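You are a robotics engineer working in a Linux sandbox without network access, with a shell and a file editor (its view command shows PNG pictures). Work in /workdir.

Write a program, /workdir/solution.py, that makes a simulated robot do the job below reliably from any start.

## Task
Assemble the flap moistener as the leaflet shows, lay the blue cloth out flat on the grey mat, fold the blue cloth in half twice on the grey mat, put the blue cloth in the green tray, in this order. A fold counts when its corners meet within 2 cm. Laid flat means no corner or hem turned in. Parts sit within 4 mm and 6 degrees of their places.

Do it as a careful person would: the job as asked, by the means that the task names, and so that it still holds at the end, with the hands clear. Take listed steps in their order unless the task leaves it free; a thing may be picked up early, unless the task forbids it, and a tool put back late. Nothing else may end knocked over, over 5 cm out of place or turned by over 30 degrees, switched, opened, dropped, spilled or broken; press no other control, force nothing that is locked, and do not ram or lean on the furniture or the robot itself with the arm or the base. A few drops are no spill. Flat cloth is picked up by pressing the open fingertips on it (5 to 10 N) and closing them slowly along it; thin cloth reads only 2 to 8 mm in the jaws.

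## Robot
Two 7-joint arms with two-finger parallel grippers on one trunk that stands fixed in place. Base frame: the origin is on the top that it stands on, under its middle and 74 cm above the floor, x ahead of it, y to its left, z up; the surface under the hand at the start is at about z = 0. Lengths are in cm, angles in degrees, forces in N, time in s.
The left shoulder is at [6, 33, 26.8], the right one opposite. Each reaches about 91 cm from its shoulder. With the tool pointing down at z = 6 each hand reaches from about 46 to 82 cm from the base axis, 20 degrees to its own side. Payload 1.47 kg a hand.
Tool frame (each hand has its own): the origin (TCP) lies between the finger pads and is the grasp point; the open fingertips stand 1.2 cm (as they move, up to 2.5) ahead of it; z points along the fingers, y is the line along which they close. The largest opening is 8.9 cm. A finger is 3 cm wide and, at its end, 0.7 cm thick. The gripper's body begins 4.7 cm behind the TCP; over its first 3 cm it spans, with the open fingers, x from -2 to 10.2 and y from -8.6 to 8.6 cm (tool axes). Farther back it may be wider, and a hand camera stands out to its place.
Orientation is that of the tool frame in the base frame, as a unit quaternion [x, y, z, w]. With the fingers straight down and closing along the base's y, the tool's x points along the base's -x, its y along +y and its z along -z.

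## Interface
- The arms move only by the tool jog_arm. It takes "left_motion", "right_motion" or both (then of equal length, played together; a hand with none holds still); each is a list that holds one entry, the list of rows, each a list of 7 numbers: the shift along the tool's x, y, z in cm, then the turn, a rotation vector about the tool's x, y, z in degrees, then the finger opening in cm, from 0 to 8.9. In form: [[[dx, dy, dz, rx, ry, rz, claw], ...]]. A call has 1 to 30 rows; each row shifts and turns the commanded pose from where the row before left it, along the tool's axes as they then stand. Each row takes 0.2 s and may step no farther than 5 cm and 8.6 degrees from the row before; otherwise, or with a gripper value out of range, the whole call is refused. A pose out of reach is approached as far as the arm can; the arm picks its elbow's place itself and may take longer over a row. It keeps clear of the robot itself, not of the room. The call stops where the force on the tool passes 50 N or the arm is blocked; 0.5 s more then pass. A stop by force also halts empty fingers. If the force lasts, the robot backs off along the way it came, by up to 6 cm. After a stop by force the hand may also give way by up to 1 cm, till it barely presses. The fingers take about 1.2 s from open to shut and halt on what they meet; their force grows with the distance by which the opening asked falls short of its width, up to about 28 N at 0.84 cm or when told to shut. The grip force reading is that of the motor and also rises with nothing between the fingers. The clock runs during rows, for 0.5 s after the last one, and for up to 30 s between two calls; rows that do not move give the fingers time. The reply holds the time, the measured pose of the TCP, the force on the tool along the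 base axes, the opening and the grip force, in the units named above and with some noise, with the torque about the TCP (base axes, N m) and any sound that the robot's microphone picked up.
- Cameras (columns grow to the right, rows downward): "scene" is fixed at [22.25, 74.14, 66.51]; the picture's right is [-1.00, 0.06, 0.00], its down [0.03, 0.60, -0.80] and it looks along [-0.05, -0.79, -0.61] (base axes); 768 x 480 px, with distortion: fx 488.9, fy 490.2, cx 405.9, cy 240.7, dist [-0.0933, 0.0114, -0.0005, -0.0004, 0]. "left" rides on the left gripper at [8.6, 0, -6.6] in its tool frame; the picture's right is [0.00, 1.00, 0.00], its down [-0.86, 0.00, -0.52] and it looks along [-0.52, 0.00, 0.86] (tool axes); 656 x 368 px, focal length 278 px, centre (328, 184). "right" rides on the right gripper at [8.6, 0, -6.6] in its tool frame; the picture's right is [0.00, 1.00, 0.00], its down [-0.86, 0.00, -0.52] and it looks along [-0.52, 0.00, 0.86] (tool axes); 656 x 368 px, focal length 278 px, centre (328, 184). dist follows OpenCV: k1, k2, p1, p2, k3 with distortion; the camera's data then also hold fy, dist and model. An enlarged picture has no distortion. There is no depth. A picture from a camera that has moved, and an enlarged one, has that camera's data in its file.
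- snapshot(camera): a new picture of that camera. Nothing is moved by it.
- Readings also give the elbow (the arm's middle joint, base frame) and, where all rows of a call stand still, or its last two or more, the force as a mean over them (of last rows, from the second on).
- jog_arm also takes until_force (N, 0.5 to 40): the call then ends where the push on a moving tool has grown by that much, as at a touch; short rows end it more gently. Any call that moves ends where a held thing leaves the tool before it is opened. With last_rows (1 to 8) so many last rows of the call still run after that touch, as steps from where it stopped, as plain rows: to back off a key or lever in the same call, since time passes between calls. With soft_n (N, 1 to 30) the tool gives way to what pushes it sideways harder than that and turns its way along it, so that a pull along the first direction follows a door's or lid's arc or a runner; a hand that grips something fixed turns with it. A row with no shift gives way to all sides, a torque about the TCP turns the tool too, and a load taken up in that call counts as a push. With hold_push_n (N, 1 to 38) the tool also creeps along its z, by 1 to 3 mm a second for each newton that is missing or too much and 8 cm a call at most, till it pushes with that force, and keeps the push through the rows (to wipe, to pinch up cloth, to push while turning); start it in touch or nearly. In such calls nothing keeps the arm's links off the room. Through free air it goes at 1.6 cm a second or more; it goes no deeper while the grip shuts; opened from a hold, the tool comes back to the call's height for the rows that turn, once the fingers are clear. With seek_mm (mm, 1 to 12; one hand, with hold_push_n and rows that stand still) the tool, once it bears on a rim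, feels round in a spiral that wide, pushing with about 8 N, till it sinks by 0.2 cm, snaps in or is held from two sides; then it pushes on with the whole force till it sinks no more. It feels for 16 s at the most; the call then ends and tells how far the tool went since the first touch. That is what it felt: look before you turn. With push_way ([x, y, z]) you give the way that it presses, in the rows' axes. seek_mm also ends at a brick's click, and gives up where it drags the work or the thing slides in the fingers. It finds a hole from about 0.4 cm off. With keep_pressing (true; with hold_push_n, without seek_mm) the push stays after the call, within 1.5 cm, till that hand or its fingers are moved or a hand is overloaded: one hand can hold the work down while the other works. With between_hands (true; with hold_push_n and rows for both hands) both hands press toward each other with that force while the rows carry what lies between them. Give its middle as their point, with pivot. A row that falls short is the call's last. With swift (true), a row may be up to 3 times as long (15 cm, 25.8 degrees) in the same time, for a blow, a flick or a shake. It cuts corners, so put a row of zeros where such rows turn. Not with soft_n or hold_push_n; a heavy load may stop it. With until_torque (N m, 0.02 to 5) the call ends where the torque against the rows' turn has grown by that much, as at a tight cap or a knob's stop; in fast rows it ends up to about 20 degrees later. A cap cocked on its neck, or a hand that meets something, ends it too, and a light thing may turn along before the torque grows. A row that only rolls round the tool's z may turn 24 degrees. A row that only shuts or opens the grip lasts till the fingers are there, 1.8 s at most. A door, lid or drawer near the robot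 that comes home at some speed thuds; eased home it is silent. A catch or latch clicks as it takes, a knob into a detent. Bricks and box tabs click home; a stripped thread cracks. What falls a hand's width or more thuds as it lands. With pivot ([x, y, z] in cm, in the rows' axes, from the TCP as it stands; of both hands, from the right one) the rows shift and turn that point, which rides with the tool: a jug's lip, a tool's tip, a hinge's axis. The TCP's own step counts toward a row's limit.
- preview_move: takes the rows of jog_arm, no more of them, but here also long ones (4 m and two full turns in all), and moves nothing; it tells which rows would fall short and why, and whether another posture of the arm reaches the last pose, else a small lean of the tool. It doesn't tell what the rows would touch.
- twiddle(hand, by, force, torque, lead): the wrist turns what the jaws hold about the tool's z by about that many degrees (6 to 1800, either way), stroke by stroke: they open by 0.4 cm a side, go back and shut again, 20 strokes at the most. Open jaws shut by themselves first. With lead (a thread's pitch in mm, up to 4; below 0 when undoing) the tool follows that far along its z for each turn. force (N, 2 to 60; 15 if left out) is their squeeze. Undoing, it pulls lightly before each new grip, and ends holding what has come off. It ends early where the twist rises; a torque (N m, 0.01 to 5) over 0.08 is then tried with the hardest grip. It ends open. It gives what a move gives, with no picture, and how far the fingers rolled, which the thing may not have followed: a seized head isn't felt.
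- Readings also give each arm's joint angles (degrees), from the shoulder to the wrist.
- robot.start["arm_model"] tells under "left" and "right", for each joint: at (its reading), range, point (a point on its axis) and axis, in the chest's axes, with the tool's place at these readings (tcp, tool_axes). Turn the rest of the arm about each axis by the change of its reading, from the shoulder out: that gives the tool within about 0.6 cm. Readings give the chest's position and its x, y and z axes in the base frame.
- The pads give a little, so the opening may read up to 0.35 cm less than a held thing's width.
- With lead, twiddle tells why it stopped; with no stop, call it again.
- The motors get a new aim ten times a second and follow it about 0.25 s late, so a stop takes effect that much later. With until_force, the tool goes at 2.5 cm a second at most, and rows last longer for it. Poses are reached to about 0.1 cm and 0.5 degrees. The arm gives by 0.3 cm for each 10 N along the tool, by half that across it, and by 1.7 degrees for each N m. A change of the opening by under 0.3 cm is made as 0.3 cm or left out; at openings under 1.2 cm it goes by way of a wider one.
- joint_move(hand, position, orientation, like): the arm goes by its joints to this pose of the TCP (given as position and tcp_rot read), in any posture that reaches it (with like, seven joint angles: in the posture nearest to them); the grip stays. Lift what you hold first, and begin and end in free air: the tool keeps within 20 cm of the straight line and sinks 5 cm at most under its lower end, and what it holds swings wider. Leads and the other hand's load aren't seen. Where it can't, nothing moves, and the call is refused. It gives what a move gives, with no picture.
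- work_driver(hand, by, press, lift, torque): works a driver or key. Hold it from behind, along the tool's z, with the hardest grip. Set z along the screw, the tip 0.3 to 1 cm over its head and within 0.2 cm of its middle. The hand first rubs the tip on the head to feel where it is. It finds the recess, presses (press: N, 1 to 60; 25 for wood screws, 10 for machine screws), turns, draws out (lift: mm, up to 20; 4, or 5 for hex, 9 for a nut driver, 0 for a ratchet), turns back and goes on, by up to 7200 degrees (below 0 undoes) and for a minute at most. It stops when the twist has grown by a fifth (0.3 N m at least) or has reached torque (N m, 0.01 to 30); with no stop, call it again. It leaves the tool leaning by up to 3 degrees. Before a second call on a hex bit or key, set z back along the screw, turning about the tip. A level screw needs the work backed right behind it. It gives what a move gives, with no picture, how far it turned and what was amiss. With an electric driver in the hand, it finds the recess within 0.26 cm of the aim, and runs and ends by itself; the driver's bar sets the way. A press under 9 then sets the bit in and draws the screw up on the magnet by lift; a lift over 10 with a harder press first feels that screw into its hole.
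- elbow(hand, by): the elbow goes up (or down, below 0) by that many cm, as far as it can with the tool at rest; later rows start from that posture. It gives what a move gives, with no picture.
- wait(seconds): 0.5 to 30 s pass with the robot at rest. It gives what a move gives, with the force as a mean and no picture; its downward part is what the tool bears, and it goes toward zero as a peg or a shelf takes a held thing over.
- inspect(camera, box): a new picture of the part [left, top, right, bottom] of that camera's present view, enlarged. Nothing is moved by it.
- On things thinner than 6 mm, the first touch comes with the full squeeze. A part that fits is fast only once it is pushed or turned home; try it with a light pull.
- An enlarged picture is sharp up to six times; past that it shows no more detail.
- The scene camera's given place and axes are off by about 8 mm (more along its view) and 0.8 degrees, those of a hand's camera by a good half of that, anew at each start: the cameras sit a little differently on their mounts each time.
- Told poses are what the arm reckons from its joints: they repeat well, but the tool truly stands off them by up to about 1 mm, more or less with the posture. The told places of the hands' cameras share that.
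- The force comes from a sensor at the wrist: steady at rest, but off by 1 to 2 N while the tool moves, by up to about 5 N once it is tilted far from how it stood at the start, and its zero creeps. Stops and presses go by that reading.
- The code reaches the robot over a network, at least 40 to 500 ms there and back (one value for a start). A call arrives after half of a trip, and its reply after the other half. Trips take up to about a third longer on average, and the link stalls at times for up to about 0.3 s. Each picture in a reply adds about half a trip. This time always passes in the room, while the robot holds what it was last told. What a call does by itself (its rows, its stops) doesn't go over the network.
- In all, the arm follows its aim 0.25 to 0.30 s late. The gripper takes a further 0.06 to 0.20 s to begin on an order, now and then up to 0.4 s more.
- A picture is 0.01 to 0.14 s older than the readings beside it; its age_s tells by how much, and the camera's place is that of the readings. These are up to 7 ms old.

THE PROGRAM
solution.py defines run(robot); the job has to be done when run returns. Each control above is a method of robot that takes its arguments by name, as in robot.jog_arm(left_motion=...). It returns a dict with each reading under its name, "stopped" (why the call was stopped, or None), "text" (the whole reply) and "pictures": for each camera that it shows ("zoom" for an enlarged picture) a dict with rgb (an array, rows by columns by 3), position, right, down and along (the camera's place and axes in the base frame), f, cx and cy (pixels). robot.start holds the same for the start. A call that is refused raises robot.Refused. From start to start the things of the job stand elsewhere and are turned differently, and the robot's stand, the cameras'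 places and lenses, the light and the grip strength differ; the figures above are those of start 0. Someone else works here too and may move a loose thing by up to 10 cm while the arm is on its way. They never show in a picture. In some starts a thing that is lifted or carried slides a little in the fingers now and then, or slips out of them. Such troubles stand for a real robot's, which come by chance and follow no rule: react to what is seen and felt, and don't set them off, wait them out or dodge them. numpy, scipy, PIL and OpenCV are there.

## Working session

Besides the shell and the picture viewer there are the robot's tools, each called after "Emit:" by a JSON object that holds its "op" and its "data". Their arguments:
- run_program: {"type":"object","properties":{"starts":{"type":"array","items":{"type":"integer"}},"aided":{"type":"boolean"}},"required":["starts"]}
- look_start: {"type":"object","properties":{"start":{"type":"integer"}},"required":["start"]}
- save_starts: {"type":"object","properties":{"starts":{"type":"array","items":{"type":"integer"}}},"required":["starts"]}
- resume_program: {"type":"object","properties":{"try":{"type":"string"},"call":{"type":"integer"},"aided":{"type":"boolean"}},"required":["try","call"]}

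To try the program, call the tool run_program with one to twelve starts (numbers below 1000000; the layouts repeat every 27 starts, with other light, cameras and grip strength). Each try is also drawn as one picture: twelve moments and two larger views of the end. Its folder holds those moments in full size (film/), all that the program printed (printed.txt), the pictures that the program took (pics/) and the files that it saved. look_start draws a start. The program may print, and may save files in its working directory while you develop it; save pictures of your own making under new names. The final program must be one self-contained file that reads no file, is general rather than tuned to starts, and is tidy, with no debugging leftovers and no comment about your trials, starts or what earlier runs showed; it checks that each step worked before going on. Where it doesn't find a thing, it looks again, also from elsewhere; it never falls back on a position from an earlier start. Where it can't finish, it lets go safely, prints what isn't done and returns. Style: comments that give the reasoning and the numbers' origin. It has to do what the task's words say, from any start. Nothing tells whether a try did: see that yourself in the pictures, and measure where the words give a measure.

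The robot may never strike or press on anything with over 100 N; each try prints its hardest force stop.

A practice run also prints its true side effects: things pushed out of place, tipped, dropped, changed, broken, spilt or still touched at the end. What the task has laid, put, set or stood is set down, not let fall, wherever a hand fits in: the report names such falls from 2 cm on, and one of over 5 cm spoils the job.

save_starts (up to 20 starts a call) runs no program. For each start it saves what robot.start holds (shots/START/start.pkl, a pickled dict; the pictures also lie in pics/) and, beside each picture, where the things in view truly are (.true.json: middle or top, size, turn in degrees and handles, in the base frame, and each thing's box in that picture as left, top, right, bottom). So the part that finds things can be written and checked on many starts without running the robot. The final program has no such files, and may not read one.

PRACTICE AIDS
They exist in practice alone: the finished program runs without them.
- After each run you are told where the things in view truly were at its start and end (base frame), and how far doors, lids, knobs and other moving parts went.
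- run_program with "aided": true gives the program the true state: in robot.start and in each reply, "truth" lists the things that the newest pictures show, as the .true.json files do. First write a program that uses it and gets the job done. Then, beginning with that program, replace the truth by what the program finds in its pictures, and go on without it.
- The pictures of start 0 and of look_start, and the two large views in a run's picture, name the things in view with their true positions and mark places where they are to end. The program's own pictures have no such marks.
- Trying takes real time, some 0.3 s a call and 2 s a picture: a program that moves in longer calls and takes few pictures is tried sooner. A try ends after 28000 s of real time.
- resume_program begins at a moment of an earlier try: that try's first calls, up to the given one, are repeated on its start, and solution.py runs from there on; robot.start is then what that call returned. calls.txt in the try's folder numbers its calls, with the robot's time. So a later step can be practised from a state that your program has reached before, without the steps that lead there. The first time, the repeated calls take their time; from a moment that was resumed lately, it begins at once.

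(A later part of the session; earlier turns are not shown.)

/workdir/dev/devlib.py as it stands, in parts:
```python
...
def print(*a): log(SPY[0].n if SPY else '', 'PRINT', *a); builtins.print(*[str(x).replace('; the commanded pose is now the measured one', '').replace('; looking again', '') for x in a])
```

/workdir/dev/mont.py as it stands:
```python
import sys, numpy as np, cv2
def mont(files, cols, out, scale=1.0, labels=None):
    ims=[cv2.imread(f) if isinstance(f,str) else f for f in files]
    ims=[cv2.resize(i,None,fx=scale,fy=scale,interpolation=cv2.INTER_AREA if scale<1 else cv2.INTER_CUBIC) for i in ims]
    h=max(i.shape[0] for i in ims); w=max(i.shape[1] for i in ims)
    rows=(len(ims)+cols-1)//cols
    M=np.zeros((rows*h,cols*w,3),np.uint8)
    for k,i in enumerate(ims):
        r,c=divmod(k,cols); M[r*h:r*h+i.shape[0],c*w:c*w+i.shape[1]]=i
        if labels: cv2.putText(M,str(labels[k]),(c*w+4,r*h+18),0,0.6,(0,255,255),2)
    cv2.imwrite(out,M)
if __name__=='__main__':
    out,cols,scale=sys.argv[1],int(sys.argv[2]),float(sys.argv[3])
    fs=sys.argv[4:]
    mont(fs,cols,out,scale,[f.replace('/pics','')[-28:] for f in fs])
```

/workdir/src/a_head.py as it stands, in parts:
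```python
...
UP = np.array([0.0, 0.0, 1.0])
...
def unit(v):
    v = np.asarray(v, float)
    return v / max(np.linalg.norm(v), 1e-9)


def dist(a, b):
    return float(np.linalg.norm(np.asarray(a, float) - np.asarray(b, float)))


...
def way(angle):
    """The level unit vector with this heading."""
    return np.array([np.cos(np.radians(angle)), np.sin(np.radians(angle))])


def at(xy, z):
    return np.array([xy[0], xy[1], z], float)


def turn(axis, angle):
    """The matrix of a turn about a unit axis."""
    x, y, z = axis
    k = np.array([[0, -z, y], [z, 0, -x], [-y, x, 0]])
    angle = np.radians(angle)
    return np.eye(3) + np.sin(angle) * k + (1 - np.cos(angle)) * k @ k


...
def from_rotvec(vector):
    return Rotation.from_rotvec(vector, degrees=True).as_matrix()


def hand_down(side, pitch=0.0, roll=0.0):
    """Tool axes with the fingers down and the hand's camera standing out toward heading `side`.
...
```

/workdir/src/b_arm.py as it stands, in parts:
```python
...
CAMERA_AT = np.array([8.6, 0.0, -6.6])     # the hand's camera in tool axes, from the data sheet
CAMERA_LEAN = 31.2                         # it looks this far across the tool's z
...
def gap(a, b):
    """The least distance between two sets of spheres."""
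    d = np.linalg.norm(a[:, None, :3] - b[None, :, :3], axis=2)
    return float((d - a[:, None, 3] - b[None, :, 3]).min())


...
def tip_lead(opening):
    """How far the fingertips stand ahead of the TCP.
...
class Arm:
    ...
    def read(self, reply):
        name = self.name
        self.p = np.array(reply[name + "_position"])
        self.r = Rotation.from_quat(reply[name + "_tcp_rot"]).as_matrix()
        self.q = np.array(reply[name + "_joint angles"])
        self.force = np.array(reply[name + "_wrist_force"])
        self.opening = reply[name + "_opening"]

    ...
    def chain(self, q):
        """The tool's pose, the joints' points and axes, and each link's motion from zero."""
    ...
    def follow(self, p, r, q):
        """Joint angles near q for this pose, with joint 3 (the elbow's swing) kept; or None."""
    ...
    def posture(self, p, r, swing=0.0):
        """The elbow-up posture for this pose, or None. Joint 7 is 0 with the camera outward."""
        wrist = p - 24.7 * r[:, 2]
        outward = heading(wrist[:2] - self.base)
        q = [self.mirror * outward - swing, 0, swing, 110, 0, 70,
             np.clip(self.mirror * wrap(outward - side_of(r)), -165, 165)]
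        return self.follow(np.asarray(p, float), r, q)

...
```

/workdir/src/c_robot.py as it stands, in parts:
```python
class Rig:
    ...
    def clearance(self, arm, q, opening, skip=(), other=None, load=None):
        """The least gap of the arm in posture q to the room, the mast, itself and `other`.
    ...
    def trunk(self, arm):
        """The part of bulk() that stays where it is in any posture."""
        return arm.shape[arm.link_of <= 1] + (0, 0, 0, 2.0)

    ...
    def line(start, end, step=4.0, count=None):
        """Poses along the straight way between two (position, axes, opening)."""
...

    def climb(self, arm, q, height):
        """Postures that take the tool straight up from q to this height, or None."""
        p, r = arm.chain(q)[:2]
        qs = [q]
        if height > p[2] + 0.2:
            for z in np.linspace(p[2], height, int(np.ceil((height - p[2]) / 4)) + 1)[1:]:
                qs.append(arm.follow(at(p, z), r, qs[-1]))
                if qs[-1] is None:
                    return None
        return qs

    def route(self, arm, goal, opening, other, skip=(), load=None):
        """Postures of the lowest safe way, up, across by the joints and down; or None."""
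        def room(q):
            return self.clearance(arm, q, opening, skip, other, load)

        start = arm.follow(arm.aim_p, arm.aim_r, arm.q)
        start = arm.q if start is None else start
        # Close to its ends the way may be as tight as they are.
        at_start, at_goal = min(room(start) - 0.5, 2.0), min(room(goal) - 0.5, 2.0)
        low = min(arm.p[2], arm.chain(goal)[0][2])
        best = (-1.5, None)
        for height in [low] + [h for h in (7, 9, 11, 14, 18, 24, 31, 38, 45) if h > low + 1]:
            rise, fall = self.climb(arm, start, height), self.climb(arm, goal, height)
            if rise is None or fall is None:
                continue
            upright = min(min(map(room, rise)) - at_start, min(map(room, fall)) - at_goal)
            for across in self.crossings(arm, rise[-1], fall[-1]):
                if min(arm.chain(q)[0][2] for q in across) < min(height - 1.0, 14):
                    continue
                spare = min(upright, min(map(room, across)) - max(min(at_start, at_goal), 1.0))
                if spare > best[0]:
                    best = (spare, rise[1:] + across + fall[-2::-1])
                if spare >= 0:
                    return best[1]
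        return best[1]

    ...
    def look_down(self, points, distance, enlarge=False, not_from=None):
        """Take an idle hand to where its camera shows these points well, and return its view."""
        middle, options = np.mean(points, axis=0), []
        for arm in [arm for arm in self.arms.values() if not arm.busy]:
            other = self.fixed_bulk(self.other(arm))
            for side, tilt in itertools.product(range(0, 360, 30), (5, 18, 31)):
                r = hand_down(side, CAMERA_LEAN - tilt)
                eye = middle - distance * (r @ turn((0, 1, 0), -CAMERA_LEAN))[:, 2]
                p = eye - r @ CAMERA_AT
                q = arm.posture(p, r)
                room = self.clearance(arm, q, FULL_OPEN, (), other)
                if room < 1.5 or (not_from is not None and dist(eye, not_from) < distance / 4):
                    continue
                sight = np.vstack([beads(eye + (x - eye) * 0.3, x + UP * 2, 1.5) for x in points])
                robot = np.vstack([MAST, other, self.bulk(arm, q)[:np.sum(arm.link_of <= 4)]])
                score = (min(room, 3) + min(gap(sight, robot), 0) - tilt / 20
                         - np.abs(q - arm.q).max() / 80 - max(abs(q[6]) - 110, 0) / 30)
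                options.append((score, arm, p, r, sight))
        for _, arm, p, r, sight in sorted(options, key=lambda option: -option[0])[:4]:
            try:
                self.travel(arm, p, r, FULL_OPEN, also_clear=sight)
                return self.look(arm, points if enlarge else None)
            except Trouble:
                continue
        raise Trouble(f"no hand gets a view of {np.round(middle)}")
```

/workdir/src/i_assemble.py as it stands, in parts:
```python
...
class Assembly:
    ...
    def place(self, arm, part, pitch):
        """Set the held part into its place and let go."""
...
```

```bash
cd /workdir; cp -r src src_v1; cat > src/g_pair.py <<'E'
# ---------------------------------------------------------------------------------------------
# Fitting the arms to ways of the fingertips
# ---------------------------------------------------------------------------------------------

LEANS = [np.zeros(2)] + [size * way(angle) for size in (14, 28) for angle in range(0, 360, 45)]
LEAST_ROOM = 0.3         # no pose with less clearance is used
NO_WAY = (-99.0, None)


def tip_pose(tip, side, opening, lean=(0.0, 0.0)):
    """(position, axes, opening) with the fingertips at `tip` and the wrist leaning by `lean`.

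    The height is that of their lowest edge: a pad is 3 cm wide and 0.7 cm thick.
    """
    r = from_rotvec([-lean[1], lean[0], 0.0]) @ hand_down(side)
    rise = 1.5 * abs(r[2, 0]) + (opening / 2 + 0.7) * abs(r[2, 1])
    return np.asarray(tip, float) + UP * rise - r[:, 2] * tip_lead(opening), r, opening


class Spot:
    """Where a hand's fingertips are to be, with the heading of its camera and its opening."""

    def __init__(self, xy, z, side, opening=0.0):
        self.tip, self.side, self.opening = at(xy, z), side, opening
        self.key = tuple(np.round(np.r_[self.tip, side % 360, opening], 1))

    def leans(self):
        """On the top, both fingertips have to touch: the hand may lean only along the pads."""
        return LEANS if self.tip[2] > 0 else [s * way(self.side) for s in (0, 10, -10, 20, -20)]

    def cost(self, lean):
        return np.linalg.norm(lean) / (50 if self.tip[2] > 0 else 15)

    def pose(self, lean):
        """A pad that leans touches the top with its edge, so that edge goes to the place."""
        shift = at(unit(lean), 0) * -0.8 * (self.tip[2] <= 0)
        return tip_pose(self.tip + shift, self.side, self.opening, lean)


class Planner:
    """Fits one or two arms to a row of stations {arm: Spot}, leaning the hands only if need be."""

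    def __init__(self, rig):
        self.rig, self.known = rig, {}

    def option(self, arm, spot, lean):
        """(clearance, pose, posture, spheres) of one arm, were the other out of its way."""
        key = (arm.name, spot.key, *np.round(lean))
        if key not in self.known:
            rig, pose = self.rig, spot.pose(lean)
            q = arm.posture(pose[0], pose[1])
            room = rig.clearance(arm, q, spot.opening, (), rig.trunk(rig.other(arm)))
            self.known[key] = (room, pose, q, None if q is None else rig.bulk(arm, q, spot.opening))
        return self.known[key]

    def fit(self, arm, spot, other=None):
        """(score, pose, posture, spheres) of the least leaning option that has room."""
        best = (-99.0, None, None, None)
        for lean in spot.leans():
            if best[0] >= 2.0 - spot.cost(lean):
                break
            room, pose, q, bulk = self.option(arm, spot, lean)
            if room > LEAST_ROOM and other is not None:
                room = min(room, gap(bulk, other) - 1.0)
            if room > LEAST_ROOM:
                score = min(room, 2.0) - spot.cost(lean) - max(abs(q[6]) - 125, 0) / 30
                best = max(best, (score, pose, q, bulk), key=lambda fit: fit[0])
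        return best

    def plan(self, stations, floor=-1.0):
        """(score, poses): the least clearance, less a little for leaning; NO_WAY under `floor`."""
        least, poses, before = 2.0, [], {}
        for station in stations:
            fits = {arm: self.fit(arm, spot) for arm, spot in station.items()}
            if min(fit[0] for fit in fits.values()) < floor:
                return NO_WAY
            if len(fits) == 2 and gap(*(fit[3] for fit in fits.values())) < 3:
                for arm in list(fits) * 2:
                    others = fits[self.rig.other(arm)][3]
                    fits[arm] = max(self.fit(arm, station[arm], others),
                                    (-98.0, *fits[arm][1:]), key=lambda fit: fit[0])
            least = min(least, *(fit[0] for fit in fits.values()))
            # The wrist cannot roll through its stop between two stations.
            if least < floor or any(abs(fits[arm][2][6] - before[arm][2][6]) > 130 for arm in before):
                return NO_WAY
            before = fits
            poses.append({arm: fit[1] for arm, fit in fits.items()})
        return least, poses

    def passable(self, poses):
        """Whether the arms keep clear on the straight ways between these stations too."""
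        rig = self.rig
        for start, end in zip(poses, poses[1:]):
            count = max(len(rig.line(start[arm], end[arm])) for arm in start) // 2 + 1
            ways = {arm: rig.line(start[arm], end[arm], count=count)[:-1] for arm in start}
            for index in range(count - 1):
                qs = {arm: arm.posture(*ways[arm][index][:2]) for arm in start}
                if any(q is None for q in qs.values()):
                    return False
                for arm, q in qs.items():
                    other = rig.other(arm)
                    spheres = rig.bulk(other, qs[other], 0) if other in qs else rig.trunk(other)
                    if rig.clearance(arm, q, ways[arm][index][2], (), spheres) < 0:
                        return False
        return True
E
python3 - <<'E'
import re
p='/workdir/src/c_robot.py'; s=open(p).read()
s=s.replace('''    def climb(self, arm, q, height):
        """Postures that take the tool straight up from q to this height, or None."""
        p, r = arm.chain(q)[:2]
        qs = [q]
        if height > p[2] + 0.2:
            for z in np.linspace(p[2], height, int(np.ceil((height - p[2]) / 4)) + 1)[1:]:
                qs.append(arm.follow(at(p, z), r, qs[-1]))
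                if qs[-1] is None:
                    return None
        return qs
''','''    def climb(self, arm, q, height, drift):
        """Postures that take the tool up to this height, or None.

        Close to the robot it also drifts forward, out from under the shoulders.
        """
        p, r = arm.chain(q)[:2]
        top, qs = at(p[:2] + (drift * (p[0] < 22), 0), max(height, p[2])), [q]
        if dist(p, top) > 0.2:
            for point in np.linspace(p, top, int(np.ceil(dist(p, top) / 4)) + 1)[1:]:
                qs.append(arm.follow(point, r, qs[-1]))
                if qs[-1] is None:
                    return None
        return qs
''')
s=s.replace('''        best = (-1.5, None)
        for height in [low] + [h for h in (7, 9, 11, 14, 18, 24, 31, 38, 45) if h > low + 1]:
            rise, fall = self.climb(arm, start, height), self.climb(arm, goal, height)
''','''        best, heights = (-1.2, None), [h for h in (7, 9, 11, 14, 18, 24, 31, 38, 45) if h > low + 1]
        for drift, height in itertools.product((0, 12), [low] + heights):
            rise, fall = (self.climb(arm, q, height, drift) for q in (start, goal))
''')
s=s.replace('''                r = hand_down(side, CAMERA_LEAN - tilt)
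                eye = middle - distance * (r @ turn((0, 1, 0), -CAMERA_LEAN))[:, 2]
''','''                # The fingers fill the foot of the picture, so the points go 7 degrees higher up.
                r = hand_down(side, CAMERA_LEAN - 7 - tilt)
                eye = middle - distance * (r @ turn((0, 1, 0), 7 - CAMERA_LEAN))[:, 2]
''').replace("(5, 18, 31)):","(0, 12, 24)):")
open(p,'w').write(s)
E
cat > dev/chk6.py <<'E'
from tops import *
r=hand_down(0,CAMERA_LEAN-7); cam=r@turn((0,1,0),-CAMERA_LEAN); print('axis',cam[:,2].round(2),'sight',(r@turn((0,1,0),7-CAMERA_LEAN))[:,2].round(2),'pic up',cam[:,0].round(2))
tip=np.array([0,0,1.2])-CAMERA_AT; print('tips in cam',(tip@turn((0,1,0),-CAMERA_LEAN)).round(2))
E
cd dev; python3 chk6.py
```

```text
axis [-0.12  0.   -0.99] sight [-0.  0. -1.] pic up [ 0.99  0.   -0.12]
tips in cam [-3.32  0.   11.13]
```

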